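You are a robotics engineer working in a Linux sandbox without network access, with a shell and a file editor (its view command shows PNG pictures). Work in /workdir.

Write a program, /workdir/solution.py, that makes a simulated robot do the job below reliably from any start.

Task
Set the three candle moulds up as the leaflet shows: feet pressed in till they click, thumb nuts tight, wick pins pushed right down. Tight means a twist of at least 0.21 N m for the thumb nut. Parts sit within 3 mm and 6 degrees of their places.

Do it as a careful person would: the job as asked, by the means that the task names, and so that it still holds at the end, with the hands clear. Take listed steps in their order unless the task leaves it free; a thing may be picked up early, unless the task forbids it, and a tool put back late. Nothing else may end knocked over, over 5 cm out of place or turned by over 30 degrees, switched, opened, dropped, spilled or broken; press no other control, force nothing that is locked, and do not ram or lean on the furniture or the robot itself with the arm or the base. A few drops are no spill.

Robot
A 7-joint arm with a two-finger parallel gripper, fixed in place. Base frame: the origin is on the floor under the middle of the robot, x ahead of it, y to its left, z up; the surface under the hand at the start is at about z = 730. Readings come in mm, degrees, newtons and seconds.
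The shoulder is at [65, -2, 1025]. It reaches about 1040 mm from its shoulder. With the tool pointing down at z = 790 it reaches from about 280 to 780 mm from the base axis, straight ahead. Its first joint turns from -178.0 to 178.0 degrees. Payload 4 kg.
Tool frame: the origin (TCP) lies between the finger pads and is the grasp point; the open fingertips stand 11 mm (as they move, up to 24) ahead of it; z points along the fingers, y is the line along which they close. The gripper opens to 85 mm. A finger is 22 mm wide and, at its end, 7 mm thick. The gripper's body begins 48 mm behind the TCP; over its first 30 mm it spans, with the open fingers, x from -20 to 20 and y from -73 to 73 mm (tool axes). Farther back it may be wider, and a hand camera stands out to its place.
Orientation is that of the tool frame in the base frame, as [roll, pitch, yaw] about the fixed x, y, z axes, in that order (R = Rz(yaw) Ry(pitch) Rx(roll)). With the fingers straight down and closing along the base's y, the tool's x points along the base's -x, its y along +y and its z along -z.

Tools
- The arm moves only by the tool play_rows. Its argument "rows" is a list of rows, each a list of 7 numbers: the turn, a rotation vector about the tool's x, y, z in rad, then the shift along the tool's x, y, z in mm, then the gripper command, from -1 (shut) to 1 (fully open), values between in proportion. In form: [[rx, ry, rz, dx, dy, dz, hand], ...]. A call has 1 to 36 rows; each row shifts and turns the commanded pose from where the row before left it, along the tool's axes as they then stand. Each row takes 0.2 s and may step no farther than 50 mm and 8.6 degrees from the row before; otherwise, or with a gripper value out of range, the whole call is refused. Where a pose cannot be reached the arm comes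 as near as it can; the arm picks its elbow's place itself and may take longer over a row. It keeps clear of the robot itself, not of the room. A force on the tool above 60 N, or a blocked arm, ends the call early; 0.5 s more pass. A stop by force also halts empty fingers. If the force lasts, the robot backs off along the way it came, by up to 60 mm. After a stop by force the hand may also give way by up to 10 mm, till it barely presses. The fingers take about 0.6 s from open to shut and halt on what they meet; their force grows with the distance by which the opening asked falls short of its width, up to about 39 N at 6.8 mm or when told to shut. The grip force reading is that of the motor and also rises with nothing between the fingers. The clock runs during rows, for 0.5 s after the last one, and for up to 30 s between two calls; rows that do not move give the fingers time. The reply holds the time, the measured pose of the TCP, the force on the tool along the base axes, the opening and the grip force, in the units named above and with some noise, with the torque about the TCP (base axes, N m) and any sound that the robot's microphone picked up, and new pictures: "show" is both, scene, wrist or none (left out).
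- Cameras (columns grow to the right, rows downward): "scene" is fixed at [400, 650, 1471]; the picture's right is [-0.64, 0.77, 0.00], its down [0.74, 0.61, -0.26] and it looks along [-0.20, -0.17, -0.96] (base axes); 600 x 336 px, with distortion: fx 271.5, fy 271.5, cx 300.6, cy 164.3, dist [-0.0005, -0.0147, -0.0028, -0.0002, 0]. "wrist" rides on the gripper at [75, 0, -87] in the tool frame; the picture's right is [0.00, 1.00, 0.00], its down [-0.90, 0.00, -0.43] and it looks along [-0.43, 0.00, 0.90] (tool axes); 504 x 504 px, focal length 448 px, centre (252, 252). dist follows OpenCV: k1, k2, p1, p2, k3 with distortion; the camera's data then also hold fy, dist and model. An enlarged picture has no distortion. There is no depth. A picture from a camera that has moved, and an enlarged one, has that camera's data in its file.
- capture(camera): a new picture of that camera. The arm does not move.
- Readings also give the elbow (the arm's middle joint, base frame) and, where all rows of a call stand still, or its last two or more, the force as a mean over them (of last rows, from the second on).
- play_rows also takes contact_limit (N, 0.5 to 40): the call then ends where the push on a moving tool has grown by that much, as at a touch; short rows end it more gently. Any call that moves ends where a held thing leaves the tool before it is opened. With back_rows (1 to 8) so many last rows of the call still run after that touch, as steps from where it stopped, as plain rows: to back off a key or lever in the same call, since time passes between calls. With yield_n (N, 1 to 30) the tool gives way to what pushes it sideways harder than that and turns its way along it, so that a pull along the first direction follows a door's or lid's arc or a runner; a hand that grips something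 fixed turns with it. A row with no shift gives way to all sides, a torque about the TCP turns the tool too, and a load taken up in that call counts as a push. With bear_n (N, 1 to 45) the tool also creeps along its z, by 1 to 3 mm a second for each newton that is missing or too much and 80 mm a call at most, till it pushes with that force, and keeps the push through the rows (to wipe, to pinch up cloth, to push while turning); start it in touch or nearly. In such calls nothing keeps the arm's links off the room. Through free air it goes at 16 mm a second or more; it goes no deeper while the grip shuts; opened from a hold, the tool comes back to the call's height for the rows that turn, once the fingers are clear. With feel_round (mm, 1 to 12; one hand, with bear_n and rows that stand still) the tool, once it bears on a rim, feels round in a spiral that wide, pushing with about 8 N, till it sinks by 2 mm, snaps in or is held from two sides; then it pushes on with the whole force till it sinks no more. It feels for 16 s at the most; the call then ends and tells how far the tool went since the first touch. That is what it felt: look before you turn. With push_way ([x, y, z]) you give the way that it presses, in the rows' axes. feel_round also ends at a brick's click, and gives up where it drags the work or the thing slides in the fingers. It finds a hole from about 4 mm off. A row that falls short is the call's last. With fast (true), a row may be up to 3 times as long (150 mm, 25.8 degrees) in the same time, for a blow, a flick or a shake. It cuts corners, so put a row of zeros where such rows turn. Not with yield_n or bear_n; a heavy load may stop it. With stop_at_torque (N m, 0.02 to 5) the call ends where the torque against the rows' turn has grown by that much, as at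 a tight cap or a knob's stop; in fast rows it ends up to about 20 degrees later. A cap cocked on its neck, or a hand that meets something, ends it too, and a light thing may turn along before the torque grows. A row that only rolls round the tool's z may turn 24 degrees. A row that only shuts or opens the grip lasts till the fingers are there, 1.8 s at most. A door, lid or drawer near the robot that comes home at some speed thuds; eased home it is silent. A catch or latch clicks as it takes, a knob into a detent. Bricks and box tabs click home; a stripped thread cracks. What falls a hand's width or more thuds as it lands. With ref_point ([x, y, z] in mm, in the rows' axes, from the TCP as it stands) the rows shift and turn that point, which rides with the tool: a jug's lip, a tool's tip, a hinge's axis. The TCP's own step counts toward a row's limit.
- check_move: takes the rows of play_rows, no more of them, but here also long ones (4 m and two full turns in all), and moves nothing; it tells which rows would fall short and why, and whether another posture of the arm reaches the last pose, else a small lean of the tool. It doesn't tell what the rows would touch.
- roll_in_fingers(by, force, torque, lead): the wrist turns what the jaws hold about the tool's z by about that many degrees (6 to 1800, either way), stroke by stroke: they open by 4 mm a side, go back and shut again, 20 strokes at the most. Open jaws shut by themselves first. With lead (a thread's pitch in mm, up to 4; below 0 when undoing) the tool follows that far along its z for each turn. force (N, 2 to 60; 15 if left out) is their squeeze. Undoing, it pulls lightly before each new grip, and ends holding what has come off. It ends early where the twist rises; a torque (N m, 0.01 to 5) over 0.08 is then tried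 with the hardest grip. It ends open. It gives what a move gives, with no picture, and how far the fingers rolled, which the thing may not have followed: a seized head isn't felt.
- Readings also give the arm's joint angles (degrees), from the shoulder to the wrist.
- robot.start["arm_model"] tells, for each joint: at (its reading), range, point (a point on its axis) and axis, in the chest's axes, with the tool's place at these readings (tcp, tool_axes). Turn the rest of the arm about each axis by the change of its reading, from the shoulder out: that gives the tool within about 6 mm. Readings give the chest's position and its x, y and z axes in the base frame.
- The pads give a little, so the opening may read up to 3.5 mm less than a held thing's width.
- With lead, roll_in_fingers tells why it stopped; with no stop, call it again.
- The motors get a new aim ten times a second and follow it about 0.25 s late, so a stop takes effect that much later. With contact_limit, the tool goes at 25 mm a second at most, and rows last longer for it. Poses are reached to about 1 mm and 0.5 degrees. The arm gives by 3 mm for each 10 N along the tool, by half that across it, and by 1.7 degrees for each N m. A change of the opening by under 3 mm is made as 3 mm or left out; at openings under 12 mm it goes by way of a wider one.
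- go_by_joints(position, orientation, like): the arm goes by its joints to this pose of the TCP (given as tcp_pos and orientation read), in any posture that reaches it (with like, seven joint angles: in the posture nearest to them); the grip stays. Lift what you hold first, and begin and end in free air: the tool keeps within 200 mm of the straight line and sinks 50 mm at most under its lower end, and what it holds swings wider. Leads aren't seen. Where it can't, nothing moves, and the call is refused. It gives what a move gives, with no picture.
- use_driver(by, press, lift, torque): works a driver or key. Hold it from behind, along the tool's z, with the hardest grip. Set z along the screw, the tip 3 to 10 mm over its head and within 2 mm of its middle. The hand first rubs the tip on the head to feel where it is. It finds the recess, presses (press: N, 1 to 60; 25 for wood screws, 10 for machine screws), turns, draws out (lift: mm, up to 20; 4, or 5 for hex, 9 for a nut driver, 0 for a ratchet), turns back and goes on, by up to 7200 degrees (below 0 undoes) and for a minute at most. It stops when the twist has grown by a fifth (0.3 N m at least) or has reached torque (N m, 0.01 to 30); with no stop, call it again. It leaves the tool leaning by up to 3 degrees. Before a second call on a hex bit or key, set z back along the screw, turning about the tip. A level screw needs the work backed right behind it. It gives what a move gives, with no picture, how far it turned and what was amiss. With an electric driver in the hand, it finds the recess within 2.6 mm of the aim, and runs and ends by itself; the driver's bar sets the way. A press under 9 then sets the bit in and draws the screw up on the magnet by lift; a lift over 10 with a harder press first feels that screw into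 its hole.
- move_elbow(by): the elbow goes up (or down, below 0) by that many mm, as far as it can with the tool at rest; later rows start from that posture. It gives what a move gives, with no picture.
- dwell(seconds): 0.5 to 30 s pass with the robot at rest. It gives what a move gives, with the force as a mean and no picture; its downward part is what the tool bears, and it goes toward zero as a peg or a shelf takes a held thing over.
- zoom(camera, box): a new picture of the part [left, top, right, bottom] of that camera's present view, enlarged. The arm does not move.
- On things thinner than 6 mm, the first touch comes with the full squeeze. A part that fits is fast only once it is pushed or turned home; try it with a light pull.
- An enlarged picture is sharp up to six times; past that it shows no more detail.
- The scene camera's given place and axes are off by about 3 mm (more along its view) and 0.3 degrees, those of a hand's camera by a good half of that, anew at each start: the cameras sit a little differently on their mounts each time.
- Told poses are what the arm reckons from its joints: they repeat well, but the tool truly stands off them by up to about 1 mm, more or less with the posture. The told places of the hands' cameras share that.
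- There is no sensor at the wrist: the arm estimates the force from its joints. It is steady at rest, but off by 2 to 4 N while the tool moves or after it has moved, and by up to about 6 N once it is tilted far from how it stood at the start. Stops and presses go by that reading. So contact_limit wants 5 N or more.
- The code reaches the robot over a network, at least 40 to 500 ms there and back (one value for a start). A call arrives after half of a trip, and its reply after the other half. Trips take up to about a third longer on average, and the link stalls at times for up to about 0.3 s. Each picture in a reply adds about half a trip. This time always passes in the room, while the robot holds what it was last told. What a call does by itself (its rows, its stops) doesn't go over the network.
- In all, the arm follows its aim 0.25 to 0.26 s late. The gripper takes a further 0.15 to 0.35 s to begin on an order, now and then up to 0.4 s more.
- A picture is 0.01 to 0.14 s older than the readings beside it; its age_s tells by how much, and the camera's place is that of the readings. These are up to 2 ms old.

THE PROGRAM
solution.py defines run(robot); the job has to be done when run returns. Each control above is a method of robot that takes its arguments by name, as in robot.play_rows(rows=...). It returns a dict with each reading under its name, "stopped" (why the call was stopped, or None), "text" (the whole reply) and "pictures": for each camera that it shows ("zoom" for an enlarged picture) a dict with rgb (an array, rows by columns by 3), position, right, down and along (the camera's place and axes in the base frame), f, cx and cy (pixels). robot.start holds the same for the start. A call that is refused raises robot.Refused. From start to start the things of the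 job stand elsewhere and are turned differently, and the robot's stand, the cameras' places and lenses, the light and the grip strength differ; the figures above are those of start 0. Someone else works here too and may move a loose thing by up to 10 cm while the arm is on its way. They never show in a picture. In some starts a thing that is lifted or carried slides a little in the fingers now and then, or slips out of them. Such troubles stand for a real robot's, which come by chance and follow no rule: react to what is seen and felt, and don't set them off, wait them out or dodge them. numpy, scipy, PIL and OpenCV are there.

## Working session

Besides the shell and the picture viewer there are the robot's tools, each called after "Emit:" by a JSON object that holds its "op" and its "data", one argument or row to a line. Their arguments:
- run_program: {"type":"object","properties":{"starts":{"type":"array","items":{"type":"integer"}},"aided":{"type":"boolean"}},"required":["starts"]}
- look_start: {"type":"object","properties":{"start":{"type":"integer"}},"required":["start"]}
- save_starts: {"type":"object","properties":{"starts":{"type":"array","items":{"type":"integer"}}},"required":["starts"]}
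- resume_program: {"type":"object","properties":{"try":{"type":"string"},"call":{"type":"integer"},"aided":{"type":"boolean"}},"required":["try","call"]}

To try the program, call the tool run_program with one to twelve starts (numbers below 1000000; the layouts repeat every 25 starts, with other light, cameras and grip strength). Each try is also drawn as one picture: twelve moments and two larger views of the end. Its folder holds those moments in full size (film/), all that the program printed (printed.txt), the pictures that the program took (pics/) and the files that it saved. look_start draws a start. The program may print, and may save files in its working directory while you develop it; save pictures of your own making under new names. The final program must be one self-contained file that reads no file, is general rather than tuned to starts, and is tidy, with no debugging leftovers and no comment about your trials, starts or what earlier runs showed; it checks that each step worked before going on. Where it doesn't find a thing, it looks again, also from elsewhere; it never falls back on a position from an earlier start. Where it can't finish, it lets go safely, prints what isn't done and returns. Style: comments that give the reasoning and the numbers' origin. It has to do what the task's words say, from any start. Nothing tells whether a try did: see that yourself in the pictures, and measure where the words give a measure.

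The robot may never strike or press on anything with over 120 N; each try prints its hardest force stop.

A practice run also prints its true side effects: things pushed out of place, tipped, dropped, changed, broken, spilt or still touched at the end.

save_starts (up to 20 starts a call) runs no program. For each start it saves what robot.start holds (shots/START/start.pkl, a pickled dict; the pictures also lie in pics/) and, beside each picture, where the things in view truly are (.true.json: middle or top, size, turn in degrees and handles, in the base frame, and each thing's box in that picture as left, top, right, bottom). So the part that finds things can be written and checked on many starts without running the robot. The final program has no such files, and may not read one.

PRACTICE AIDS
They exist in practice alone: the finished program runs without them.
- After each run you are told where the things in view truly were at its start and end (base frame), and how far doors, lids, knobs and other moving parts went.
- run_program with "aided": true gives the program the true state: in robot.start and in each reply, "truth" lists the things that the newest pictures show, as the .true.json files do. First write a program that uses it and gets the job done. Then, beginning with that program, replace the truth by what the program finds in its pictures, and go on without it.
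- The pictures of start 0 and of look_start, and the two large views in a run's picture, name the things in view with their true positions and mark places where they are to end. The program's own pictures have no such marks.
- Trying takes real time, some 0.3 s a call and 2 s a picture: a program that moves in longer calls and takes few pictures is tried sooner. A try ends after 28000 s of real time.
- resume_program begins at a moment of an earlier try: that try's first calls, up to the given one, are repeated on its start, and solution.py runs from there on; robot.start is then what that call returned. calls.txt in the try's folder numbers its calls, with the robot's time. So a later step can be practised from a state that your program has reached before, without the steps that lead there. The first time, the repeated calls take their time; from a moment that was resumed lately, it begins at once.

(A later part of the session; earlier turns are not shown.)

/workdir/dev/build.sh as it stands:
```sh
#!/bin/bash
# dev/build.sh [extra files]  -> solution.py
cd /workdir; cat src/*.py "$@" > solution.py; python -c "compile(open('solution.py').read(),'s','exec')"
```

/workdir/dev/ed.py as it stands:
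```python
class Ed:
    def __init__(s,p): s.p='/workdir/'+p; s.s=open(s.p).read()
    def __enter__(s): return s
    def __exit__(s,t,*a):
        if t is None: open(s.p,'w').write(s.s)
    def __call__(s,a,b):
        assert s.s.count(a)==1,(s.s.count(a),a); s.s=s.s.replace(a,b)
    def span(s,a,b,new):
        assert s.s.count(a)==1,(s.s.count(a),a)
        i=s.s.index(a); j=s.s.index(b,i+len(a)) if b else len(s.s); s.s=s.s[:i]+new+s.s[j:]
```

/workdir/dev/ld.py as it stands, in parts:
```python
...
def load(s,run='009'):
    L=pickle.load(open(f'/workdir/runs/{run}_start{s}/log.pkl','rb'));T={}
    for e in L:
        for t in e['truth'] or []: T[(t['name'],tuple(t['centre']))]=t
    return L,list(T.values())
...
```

```bash
cd /workdir && python - <<'E'
import glob,json,collections
c=collections.Counter()
for d in sorted(glob.glob('runs/*'))+sorted(glob.glob('shots/*')):
    fs=sorted(glob.glob(d+'/pics/*_wrist.json'))
    if not fs: continue
    j=json.load(open(fs[0])); c[(tuple(sorted(j)),j.get('f'),j.get('cx'),j.get('cy'))]+=1
for k,v in c.items(): print(v,k)
E
ls runs/061_start514/pics | head -5; head -22 runs/061_start514/arm.txt | cut -c1-200
```

```text
213 (('age_s', 'along', 'cx', 'cy', 'down', 'f', 'position', 'right'), 448.4, 252.0, 252.0)
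000_scene.json
000_scene.png
000_wrist.json
000_wrist.png
004_wrist.json
1 play_rows 1 1.3 [53.6, 372.9, 1069.5] [180.0, 0.2, -179.6] [0.0, -0.2, 0.2] [0.03, 0.0, 0.02] 85.2 [90.7, 8.9, -0.3, 92.4, 0.3, 78.7, 89.3] None
2 play_rows 21 6.1 [261.6, 452.8, 1078.7] [-180.0, -26.3, 66.0] [-1.9, 0.8, 1.3] [-0.23, -0.28, -0.05] 85.2 [78.4, 7.4, 14.5, 98.6, -3.4, 47.9, 3.3] None
4 play_rows 11 11.0 [399.7, 324.8, 1080.5] [180.0, -24.9, 43.9] [-1.7, 3.6, 1.6] [-0.76, -0.21, -0.24] 85.2 [64.6, 4.7, 23.2, 101.0, -3.6, 49.9, 3.8] None
6 play_rows 13 14.6 [262.7, 571.0, 1068.6] [179.9, -32.1, 70.3] [-2.3, 2.2, -0.1] [-0.37, -0.2, -0.17] 85.2 [82.1, 19.6, 16.5, 87.7, -9.9, 41.6, 7.7] None
8 play_rows 10 17.4 [268.6, 412.8, 1080.9] [179.7, -24.4, 63.7] [-2.4, 2.4, 0.1] [-0.29, -0.28, -0.07] 85.2 [79.4, 3.9, 17.8, 101.3, -2.1, 50.6, 2.7] None
10 play_rows 10 20.1 [281.8, 240.4, 1085.7] [-179.8, -17.5, 47.2] [-1.2, 3.8, 1.6] [-0.69, -0.07, -0.02] 85.2 [75.6, -12.0, 22.6, 111.5, 6.8, 62.3, -7.9] None
12 play_rows 11 23.0 [299.5, 50.3, 1085.8] [-180.0, -13.1, 12.0] [-0.8, 3.0, 1.2] [-0.57, -0.02, -0.14] 85.2 [59.6, -24.4, 27.4, 116.2, 16.3, 73.8, -24.1] None
14 play_rows 12 26.1 [524.8, 45.4, 1080.8] [179.7, -25.0, 5.8] [-1.2, 2.4, 0.7] [-0.57, -0.12, -0.06] 85.2 [56.7, 5.2, 56.6, 102.2, -7.9, 50.1, 8.4] None
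16 play_rows 11 29.0 [518.7, 226.6, 1078.0] [-179.6, -27.2, 26.0] [-1.7, 3.3, 1.9] [-0.55, -0.11, -0.1] 85.2 [64.9, 11.0, 47.5, 97.9, -15.2, 48.2, 13.8] None
18 play_rows 10 31.8 [509.8, 402.1, 1069.5] [-180.0, -31.8, 41.8] [-1.9, 3.4, 1.6] [-0.62, -0.2, -0.21] 85.2 [67.9, 21.3, 37.8, 88.4, -23.2, 44.2, 18.4] None
20 play_rows 10 34.5 [502.5, 565.7, 1055.7] [-179.8, -37.4, 51.9] [-2.0, 1.6, 0.5] [-0.35, -0.26, -0.18] 85.2 [69.7, 34.4, 32.5, 72.9, -31.1, 41.9, 20.9] None
22 play_rows 25 40.2 [448.8, 370.7, 916.8] [-180.0, 0.2, 178.6] [-0.5, 0.5, 0.9] [-0.19, -0.03, 0.09] 85.2 [46.1, 36.8, 4.3, 78.7, -2.7, 64.5, 137.1] None
24 play_rows 17 44.4 [448.2, 372.4, 915.7] [180.0, 0.1, 89.2] [-0.8, 0.9, 0.6] [-0.22, -0.12, 0.05] 85.2 [58.9, 38.6, 26.9, 79.1, -17.9, 66.6, 59.2] None
26 play_rows 18 48.7 [449.4, 370.5, 915.1] [-179.9, 0.2, -1.4] [-0.7, 0.7, 1.1] [-0.21, -0.04, 0.02] 85.2 [69.4, 43.4, 48.7, 79.7, -33.2, 71.8, -19.6] None
28 play_rows 17 52.8 [447.5, 371.3, 915.3] [-179.7, -0.2, -91.3] [-2.2, 0.1, 0.9] [-0.24, -0.34, 0.05] 85.2 [77.7, 51.7, 69.6, 80.2, -47.9, 80.3, -99.6] None
30 play_rows 5 55.2 [448.4, 371.3, 1070.6] [-179.6, -0.2, -91.4] [-1.3, 0.1, -0.6] [-0.12, -0.21, 0.04] 85.2 [74.0, 43.5, 72.9, 60.1, -41.6, 100.4, -107.8] None
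31 play_rows 24 60.6 [439.9, 318.3, 1077.8] [-179.9, -26.0, 40.3] [-2.2, 2.4, 1.5] [-0.54, -0.25, -0.13] 85.2 [83.2, 9.6, 51.7, 99.3, -14.0, 49.4, 13.4] None
33 play_rows 7 64.7 [401.1, 322.3, 1079.0] [180.0, -25.1, 43.4] [-1.4, 2.6, 1.0] [-0.52, -0.08, -0.13] 85.2 [90.6, 5.4, 52.6, 102.1, -8.0, 49.8, 8.1] None
35 play_rows 13 68.4 [485.5, 527.6, 1062.4] [-179.7, -35.5, 50.8] [-2.0, 3.1, 1.1] [-0.61, -0.24, -0.1] 85.2 [75.3, 30.8, 41.0, 78.9, -34.4, 44.2, 24.0] None
37 play_rows 10 71.1 [493.6, 363.5, 1073.3] [-179.9, -29.7, 40.2] [-2.1, 1.2, 1.4] [-0.45, -0.14, -0.08] 85.2 [76.2, 18.9, 50.2, 92.4, -25.9, 47.6, 21.7] None
39 play_rows 10 73.8 [500.9, 187.5, 1079.0] [-180.0, -25.4, 23.0] [-1.4, 3.6, 1.5] [-0.66, -0.03, -0.16] 85.2 [75.5, 8.0, 60.7, 101.2, -12.8, 50.0, 12.5] None
41 play_rows 11 76.7 [506.2, 4.3, 1080.2] [180.0, -24.0, 0.7] [-2.0, 4.1, 0.1] [-0.64, -0.23, -0.17] 85.2 [64.6, 2.0, 67.7, 104.4, -4.1, 51.0, 5.2] None
```

```bash
cd /workdir && cat src/c_arm.py
```

```text
# ------------------------------------------------------------------------------------------------
# The arm and the hand
# ------------------------------------------------------------------------------------------------

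# From robot.start["arm_model"]. The arm is straight at 735 mm; its wrist bends by 117 degrees and
# rolls by 175 at the most. The limits here leave room for small corrections.
SHOULDER = np.array([60.0, 0.0, 1025.0])
UPPER_ARM, FOREARM, WRIST_TO_TCP = 420.8, 314.4, 309.5
SHORTEST, LONGEST, BEND_LIMIT, TWIST_LIMIT = 250.0, 732.0, 113.0, 155.0
LEAN_LIMIT = 58.0       # leaning farther from upright, the hand's body would come down on things
LEFTMOST = 75.0         # the robot's mast stands at a heading of 120 degrees, with a wide head
WIDE_OPEN = 85.0
CLEAR_Z = 1070.0        # above everything: the leaflet's top is at 1000
CAMERA = pose((75, 0, -87), turn(2, 90) @ turn(0, -25.5))   # in the tool, as the manual gives it


class Trouble(Exception):
    """A step did not go as it should."""


class FellShort(Trouble):
    """The arm didn't get to a pose that should be in its reach."""


class Cornered(Trouble):
    """A part lies too close to other things to be gripped."""


class PlateMoved(Trouble):
    """The base plate isn't where it was."""


def fingertip(opening):
    """How far the fingertips stand ahead of the TCP. The fingers swing on links 57.5 mm long."""
    return np.sqrt(57.5 ** 2 - (opening / 2 - 5.5) ** 2) - 33


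def hand_boxes(opening):
    """Boxes round the hand in tool axes, as x, y and z ranges, measured in pictures of it."""
    tip, y = fingertip(opening), opening / 2
    finger = [[(-11, 11), (y, y + 7.5), (tip - 38, tip)],           # pad
              [(-8, 8), (y + 7, y + 15), (tip - 38, tip - 7)],      # its backing
              [(-16, 16), (y - 3, y + 31), (tip - 56, tip - 36)],   # knuckle
              [(-20, 20), (0, max(y + 31, 66)), (-98, tip - 56)]]   # links
    other = [[x, (-far, -near), z] for x, (near, far), z in finger]
    body = [[(-20, 20), (-40, 40), (-98, -48)],                     # palm
            [(-38, 38), (-38, 38), (-300, -95)],                    # motor and wrist
            [(-55, -37), (-17, 17), (-120, -84)],                   # box on the motor's back
            [(62, 98), (-17, 17), (-116, -82)],                     # camera
            [(38, 64), (-10, 10), (-126, -103)],                    # its bracket
            [(37, 82), (-47, 47), (-162, -135)]]                    # housing on the wrist
    return np.array(finger + other + body, float)


def box_corners(boxes):
    return np.stack([boxes[:, [0, 1, 2], pick] for pick in itertools.product((0, 1), repeat=3)], 1)


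def box_faces(boxes):
    sides = [[0, 1, 3, 2], [4, 6, 7, 5], [0, 4, 5, 1], [2, 3, 7, 6], [0, 2, 6, 4], [1, 5, 7, 3]]
    return box_corners(boxes)[:, sides].reshape(-1, 4, 3)


def to_course(T, roll=0.0):
    """A pose as the wrist's place, the tool's lean, and its twist against the arm's heading.

    The twist is about the last joint's angle, and is given within half a turn of roll. Straight
    lines in these numbers stay in reach and don't wind that joint past its stop.
    """
    wrist, lean = T[:3, 3] - WRIST_TO_TCP * T[:3, 2], swing(-UP, T[:3, 2])
    twist = heading(lean.T @ T[:3, 0]) - heading(wrist - SHOULDER)
    return np.r_[wrist, cv2.Rodrigues(lean)[0].ravel()[:2], roll + wrap(twist - roll)]


def from_course(course):
    R = (cv2.Rodrigues(np.r_[course[3:5], 0])[0]
         @ turn(2, course[5] + heading(course[:3] - SHOULDER)) @ DOWN)
    return pose(course[:3] + WRIST_TO_TCP * R[:, 2], R)


def forearm_along(wrist):
    """The forearm's direction with the wrist at this place and the elbow up."""
    out = wrist - SHOULDER
    stretch = np.clip(np.linalg.norm(out), SHORTEST, LONGEST)
    droop = np.arccos((stretch ** 2 + FOREARM ** 2 - UPPER_ARM ** 2) / (2 * stretch * FOREARM))
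    return turn(np.cross(UP, out), np.degrees(droop)) @ unit(out)


def strain(T):
    """How awkward a pose is for the arm with its elbow up; infinite if it is out of reach."""
    if -T[2, 2] < np.cos(np.radians(LEAN_LIMIT)):
        return np.inf
    course = to_course(T)
    out, twist, lean = course[:3] - SHOULDER, abs(course[5]), angle_between(T[:3, 2], -UP)
    stretch = np.linalg.norm(out)
    if not SHORTEST < stretch < LONGEST or twist > TWIST_LIMIT:
        return np.inf
    forearm = forearm_along(course[:3])
    bend = angle_between(forearm, T[:3, 2])
    if bend > BEND_LIMIT:
        return np.inf
    # A wrist that is hardly bent inward may turn over.
    inward = 90 - angle_between(np.cross(np.cross(UP, out), forearm), T[:3, 2])
    return (max(stretch - 705, 0) / 4 + max(290 - stretch, 0) / 10 + max(twist - 100, 0) / 25
            + max(bend - 102, 0) / 5 + np.clip(15 - inward, 0, 25) / 5 + (lean / 25) ** 2
            + max(heading(out) - LEFTMOST - 10, 0) / 6)


def within_reach(course, stretch=720.0):
    """The course point, drawn in if the arm is too short and leant out if it can't bend so far."""
    out = course[:3] - SHOULDER
    share = np.sqrt(max(stretch ** 2 - out[2] ** 2, 1)) / np.hypot(*out[:2])
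    wrist = SHOULDER + out * [min(share, 1), min(share, 1), 1]
    along, forearm = from_course(course)[:3, 2], forearm_along(wrist)
    excess = max(angle_between(along, forearm) - BEND_LIMIT, 0)
    along = turn(np.cross(along, forearm), excess) @ along
    return np.r_[wrist, cv2.Rodrigues(swing(-UP, along))[0].ravel()[:2], course[5]]


def steps_between(a, b, step=36.0):
    """Poses from course point a to b, at most this many mm and 7.5 degrees apart."""
    for count in itertools.count(1):
        poses = [from_course(a + (b - a) * t) for t in np.linspace(0, 1, count + 1)]
        if all(np.linalg.norm(A[:3, 3] - B[:3, 3]) <= step and turn_between(A, B) <= 7.5
               for A, B in itertools.pairwise(poses)):
            return poses[1:]


def overview(point):
    """The tool's pose from which the camera looks down on a point, 430 mm off and above all else.

    The point shows a little above the picture's middle, clear of the fingers. The camera looks
    straight down at 550 mm from the shoulder, and inward or outward elsewhere, as the arm allows.
    Far to the left it looks aside, so that the arm stays away from the mast.
    """
    out = point[:2] - SHOULDER[:2]
    pitch = np.clip(25.5 + (np.linalg.norm(out) - 550) / 25, 12, 42)
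    aside = 0.5 * max(heading(out) - LEFTMOST, 0)
    R = turn(2, heading(out)) @ turn(0, aside) @ DOWN @ turn(1, pitch)
    T = pose(np.r_[point[:2], TABLE_Z + 30] - R @ apply(CAMERA, [0, -40, 430]), R)
    return from_course(within_reach(to_course(T)))


class Arm:
    """The robot's controls in terms of poses. Every move is reckoned from the measured pose."""

    def __init__(self, robot):
        self.robot = robot
        self.opening = WIDE_OPEN
        self.mount = np.eye(4)      # how the camera truly sits against its told place
        self.offset = np.eye(4)     # from the tool's told pose to the one that the camera's implies
        self.sounds = []
        self.read(robot.start)

    def read(self, reply):
        """Takes in a reply's readings. Returns why the call was stopped, if it was."""
        axes = Rotation.from_euler("xyz", reply["orientation"], degrees=True).as_matrix()
        self.told = pose(reply["tcp_pos"], axes)
        self.tool = self.told @ self.offset
        self.sounds += re.findall("snap|click|pop|thud|crack", str(reply.get("heard")))
        self.joints = *_, forearm, bend, self.roll = reply["joint angles"]
        self.turned_over = bend < 0 and abs(forearm) > 90
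        self.width, self.stopped = reply["gripper_width"], reply["stopped"]
        return self.stopped

    def follow(self, poses, **options):
        """Plays a row to each pose. Returns why the arm stopped early, if it did."""
        rows = []
        for A, B in itertools.pairwise([self.tool] + poses):
            step = inverse(A) @ B
            rows.append([*map(float, Rotation.from_matrix(step[:3, :3]).as_rotvec()),
                         *map(float, step[:3, 3]), float(self.opening / WIDE_OPEN * 2 - 1)])
        for start in range(0, len(rows), 36):
            if self.read(self.robot.play_rows(rows=rows[start:start + 36], **options)):
                break
        return self.stopped

    def line(self, goal, step=20.0, **options):
        """Moves straight to a nearby pose, this many mm a row."""
        shift = goal[:3, 3] - self.tool[:3, 3]
        spin = Rotation.from_matrix(goal[:3, :3] @ self.tool[:3, :3].T).as_rotvec()
        count = int(max(np.linalg.norm(shift) / step, np.degrees(np.linalg.norm(spin)) / 6)) + 1
        poses = [pose(self.tool[:3, 3] + shift * t, cv2.Rodrigues(spin * t)[0] @ self.tool[:3, :3])
                 for t in np.arange(1, count + 1) / count]
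        return self.follow(poses, **options)

    def shift(self, by, **options):
        return self.line(shifted(self.tool, by), **options)

    def glide(self, goal, heights):
        """Comes down on a pose through these heights above it.

        The joints' friction leaves each move about 0.5 mm off, partly by chance. Making up only
        part of the miss in each step evens that out, where making up all of it would swing.
        """
        self.line(shifted(goal, heights[0] * UP))
        for height in heights[1:]:
            self.shift((goal[:3, 3] - self.tool[:3, 3]) * [0.6, 0.6, 1] + height * UP)

    def retreat(self, by):
        """Draws the open hand back. The robot may take that for a lost part, and stop once."""
        goal = backed(self.tool, by)
        if self.line(goal):
            self.line(goal)

    def pose_at(self, joints):
        """The tool's pose at these joint angles."""
        start = self.robot.start
        model = start["arm_model"]
        T = pose(model["tcp"], np.transpose(model["tool_axes"]))
        for i in reversed(range(7)):
            T = turned(T, turn(model["axis"][i], joints[i] - model["at"][i]), model["point"][i])
        return pose(start["chest position"], np.transpose(start["chest axes"])) @ T

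    def rise(self):
        """Goes up till the hand is above everything."""
        raised = shifted(self.tool, max(CLEAR_Z - self.tool[2, 3], 0) * UP)
        self.follow(steps_between(to_course(self.tool, self.roll),
                                  within_reach(to_course(raised, self.roll))))

    def untangle(self):
        """Goes up, and by the joints into the usual posture: elbow up, wrist bent down.

        The elbow may swing aside till the wrist meets its stops. A wrist that has turned over can
        only turn back while it is nearly straight. All this takes short hops, as the robot won't
        stray far from a straight line. None of them ends with the wrist or the shoulder quite
        straight, where the arm may start to swing.
        """
        self.rise()
        ahead = min(heading(self.tool[:3, 3] - SHOULDER), LEFTMOST - 15)
        forearm, roll = np.clip(self.joints[4::2], -150, 150)
        wrists = [(forearm, -9, roll), (0, -9, 0), (0, 9, 0)] if self.turned_over else []
        stages = np.array([self.joints] + [(ahead, 15, 0, 90, *wrist) for wrist in wrists]
                          + [(ahead, 15, 0, 85, 0, 60, 0)])
        hops = [joints for a, b in itertools.pairwise(stages)
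                for joints in np.linspace(a, b, int(abs(b - a).max() / 20) + 2)[1:]]
        if min(self.pose_at(joints)[2, 3] for joints in hops) < 960:    # it may sink by 50 mm more
            return
        for joints in hops:
            T = self.pose_at(joints)
            angles = Rotation.from_matrix(T[:3, :3]).as_euler("xyz", degrees=True)
            with suppress(self.robot.Refused):
                reply = self.robot.go_by_joints(position=T[:3, 3].tolist(),
                                                orientation=angles.tolist(), like=joints.tolist())
                if self.read(reply):
                    return

    def grip(self, opening):
        self.opening = float(np.clip(opening, 0, WIDE_OPEN))
        self.follow([self.tool])

    def screw(self, angle, torque):
        """Turns a nut on. Returns how far the fingers went, and whether this twist stopped them."""
        reply = self.robot.roll_in_fingers(by=float(angle), torque=torque, lead=THREAD_LEAD)
        return reply["fingers rolled"], "torque asked" in str(self.read(reply))

    def look(self, at=None):
        """A view from the hand's camera, or one enlarged four times round this point."""
        if at is None:
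            picture = self.robot.capture(camera="wrist")["pictures"]["wrist"]
        else:
            x, y, z = apply(inverse(self.tool @ CAMERA), at)
            corner = np.clip(np.array([x, y]) / z * 448 + 252 - 63, 0, 504 - 126).astype(int)
            box = [*corner.tolist(), *(corner + 126).tolist()]
            picture = self.robot.zoom(camera="wrist", box=box)["pictures"]["zoom"]
        view = View(picture)
        view.camera = view.told @ self.mount
        # The told poses of tool and camera differ by up to 1 mm, by the posture. Things are
        # measured from the camera's, so the tool's is brought into line with that.
        if at is None:
            self.tool = view.told @ inverse(CAMERA)
            self.offset = inverse(self.told) @ self.tool
        view.hand = view.cover = apply(self.tool, box_faces(hand_boxes(self.width)[:8]))
        return view
```

```bash
cd /workdir && python - <<'E'
import sys; sys.path.insert(0,'dev')
from ed import Ed
with Ed('src/f_job.py') as r:
    r("""        if share < 0.7:     # it is nearly 0.9 when all is well
""","""        if share < 0.6:     # a right fit has 0.7 to 0.9, one that is end for end about 0.5
""")
E
cat tmp/d3.py; cat dev/chk.py
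```

```text
# first-survey detection against what each run ended up with. args: runs
exec(open('dev/ld.py').read())
def survey(run,st,k=0):
    vs=[]
    for rgb,f,c,told,hand in pickle.load(open(sorted(glob.glob(f'runs/{run}/views_*'))[k],'rb')):
        v=View(dict(rgb=rgb,f=f,cx=c[0]+.5,cy=c[1]+.5,right=told[:3,0],down=told[:3,1],along=told[:3,2],position=told[:3,3]),hand); v.camera=v.told@st['mount']; vs.append(v)
    return vs
for run in sys.argv[1:]:
    sc,st=state(sorted(glob.glob(f'runs/{run}/state_*'))[0]); vs=survey(run,st); was=[p.T for p in sc.parts]; n0=len(sc.clutter)
    for p in sc.parts: p.T=None
    spots = grid(sc.board @ pose([0, 40, 0]), BOARD_HALF + [160, 95], 4); out=[]; t0=time.time()
    for p in sorted(sc.parts, key=lambda part: (part.tint is None, -part.sides)):
        for v in vs: v.cover=np.r_[v.hand,sc.faces(p)]
        F=find_part(p,vs,sc,spots,sc.haunts(p)); c=apply(F[0][1],p.shape.middle)
        d=min(np.linalg.norm(c-apply(W,p.shape.middle)) for W,q in zip(was,sc.parts) if q.name==p.name and W is not None)
        p.T=F[0][1] if F[0][0]>=SURE else None
        far=[m for m,T in F if np.linalg.norm(apply(T,p.shape.middle)-c)>25]
        out.append(f"{p.name[:2]}{p.kind[0]}{F[0][0]:.2f}{'' if d<4 else f'<<{d:.0f}'}{f'({far[0]:.2f})' if far else ''}")
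    for p,W in zip(sc.parts,was): p.T=W
    print(run[4:],*out,f'{time.time()-t0:.0f}s',n0,len(find_clutter(vs,sc)),flush=True)
"""per try: snaps, nut stops, pin touches, press heights, lowest merits"""
import sys,re,glob
for d in sorted(sum([glob.glob(f'runs/{a}_start*') for a in sys.argv[1:]],[])):
    L=open(d+'/log.txt').read().split('\n'); name=''; miss=[]; press=[]; gates=[]; held=[]; ins=[]
    for l in L:
        if '==' in l: name=re.search(r'== ([a-z -]+)',l)[1].strip()
        if "'contact_limit': 14" in l: miss.append(name.split()[-1][:3])
        if ' pressed ' in l: press.append(round(float(l.split()[-1]),1))
        if m:=re.search(r'gate [a-z -]+ ([-\d.]+)',l): gates.append(float(m[1]))
        if m:=re.search(r'held \[ *([\d.]+)',l): held.append(float(m[1]))
        if m:=re.search(r'inspect \S+ ([\d.]+)',l): ins.append(float(m[1]))
    T=' '.join(L)
    tight=[(int(a),int(b)) for a,b in re.findall(r'turned (\d+) total (\d+) 0.3 True',T)]
    print(d[5:],'snap',T.count('snap'),'crack',T.count('crack'),'tight',tight,'2nd push',miss,'press',press,'min gate/held/insp',min(gates),min(held),min(ins))
```

```bash
cd /workdir && timeout 570 python tmp/d3.py $(cd runs; ls -d 058*) 2>&1 | cut -c1-220; dev/build.sh dev/hooks.py
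```

```text
start250 rof0.88 wip0.82(0.82) wip0.82(0.70) wip0.70 thn0.77 thn0.78 sif0.75 sqf0.84 brb0.89 rot0.84 sit0.82 sqt0.72(-0.13) 12s 15223 15223
start253 rof0.87 wip0.78(0.76) wip0.76(0.74) wip0.74 thn0.79 thn0.77 sif0.82 sqf0.75 brb0.90 rot0.83 sit0.78 sqt0.85 13s 14937 14937
start254 rof0.80 wip0.82(0.74) wip0.74(0.72) wip0.72 thn0.77 thn0.77 sif0.83 sqf0.83 brb0.91 rot0.75 sit0.79 sqt0.87(-0.20) 13s 15052 15052
start256 rof0.84 wip0.79(0.79) wip0.79(0.76) wip0.76 thn0.75 thn0.75 sif0.79 sqf0.82 brb0.91 rot0.85 sit0.82 sqt0.71 13s 15443 15443
start258 rof0.91 wip0.81(0.77) wip0.77(0.76) wip0.76 thn0.77 thn0.80 sif0.81 sqf0.83 brb0.93 rot0.81 sit0.85 sqt0.85 12s 14866 14866
start260 rof0.88 wip0.78(0.74) wip0.74(0.72) wip0.72 thn0.82 thn0.80 sif0.85 sqf0.85 brb0.93 rot0.77 sit0.80 sqt0.78 14s 15321 15321
start262 rof0.87 wip0.78(0.75) wip0.75(0.73) wip0.73 thn0.68(0.65) thn0.65(0.36) sif0.79 sqf0.77 brb0.80 rot0.62(0.59) sit0.64(0.54) sqt0.73 79s 15223 15223
start264 rof0.85 wip0.81(0.79) wip0.79(0.73) wip0.73 thn0.81 thn0.81 sif0.86 sqf0.87 brb0.89 rot0.83 sit0.69(0.59) sqt0.84 38s 14788 14788
start266 rof0.88 wip0.80(0.78) wip0.78(0.65) wip0.65(0.40) thn0.84 thn0.74 sif0.88 sqf0.89 brb0.96 rot0.82 sit0.80 sqt0.93 26s 14663 14663
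start267 rof0.81 wip0.78(0.75) wip0.75(0.74) wip0.74 thn0.77 thn0.80 sif0.87 sqf0.73 brb0.97 rot0.75 sit0.90(0.23) sqt0.78 19s 14950 14950
start269 rof0.88 wip0.81(0.78) wip0.78(0.71) wip0.71 thn0.77 thn0.81 sif0.79 sqf0.85 brb0.96 rot0.79 sit0.75 sqt0.85 15s 15814 15814
start271 rof0.85 wip0.81(0.77) wip0.77(0.76) wip0.76 thn0.81 thn0.79 sif0.92 sqf0.76 brb0.91 rot0.81 sit0.76(0.30) sqt0.80 21s 14986 14986
```

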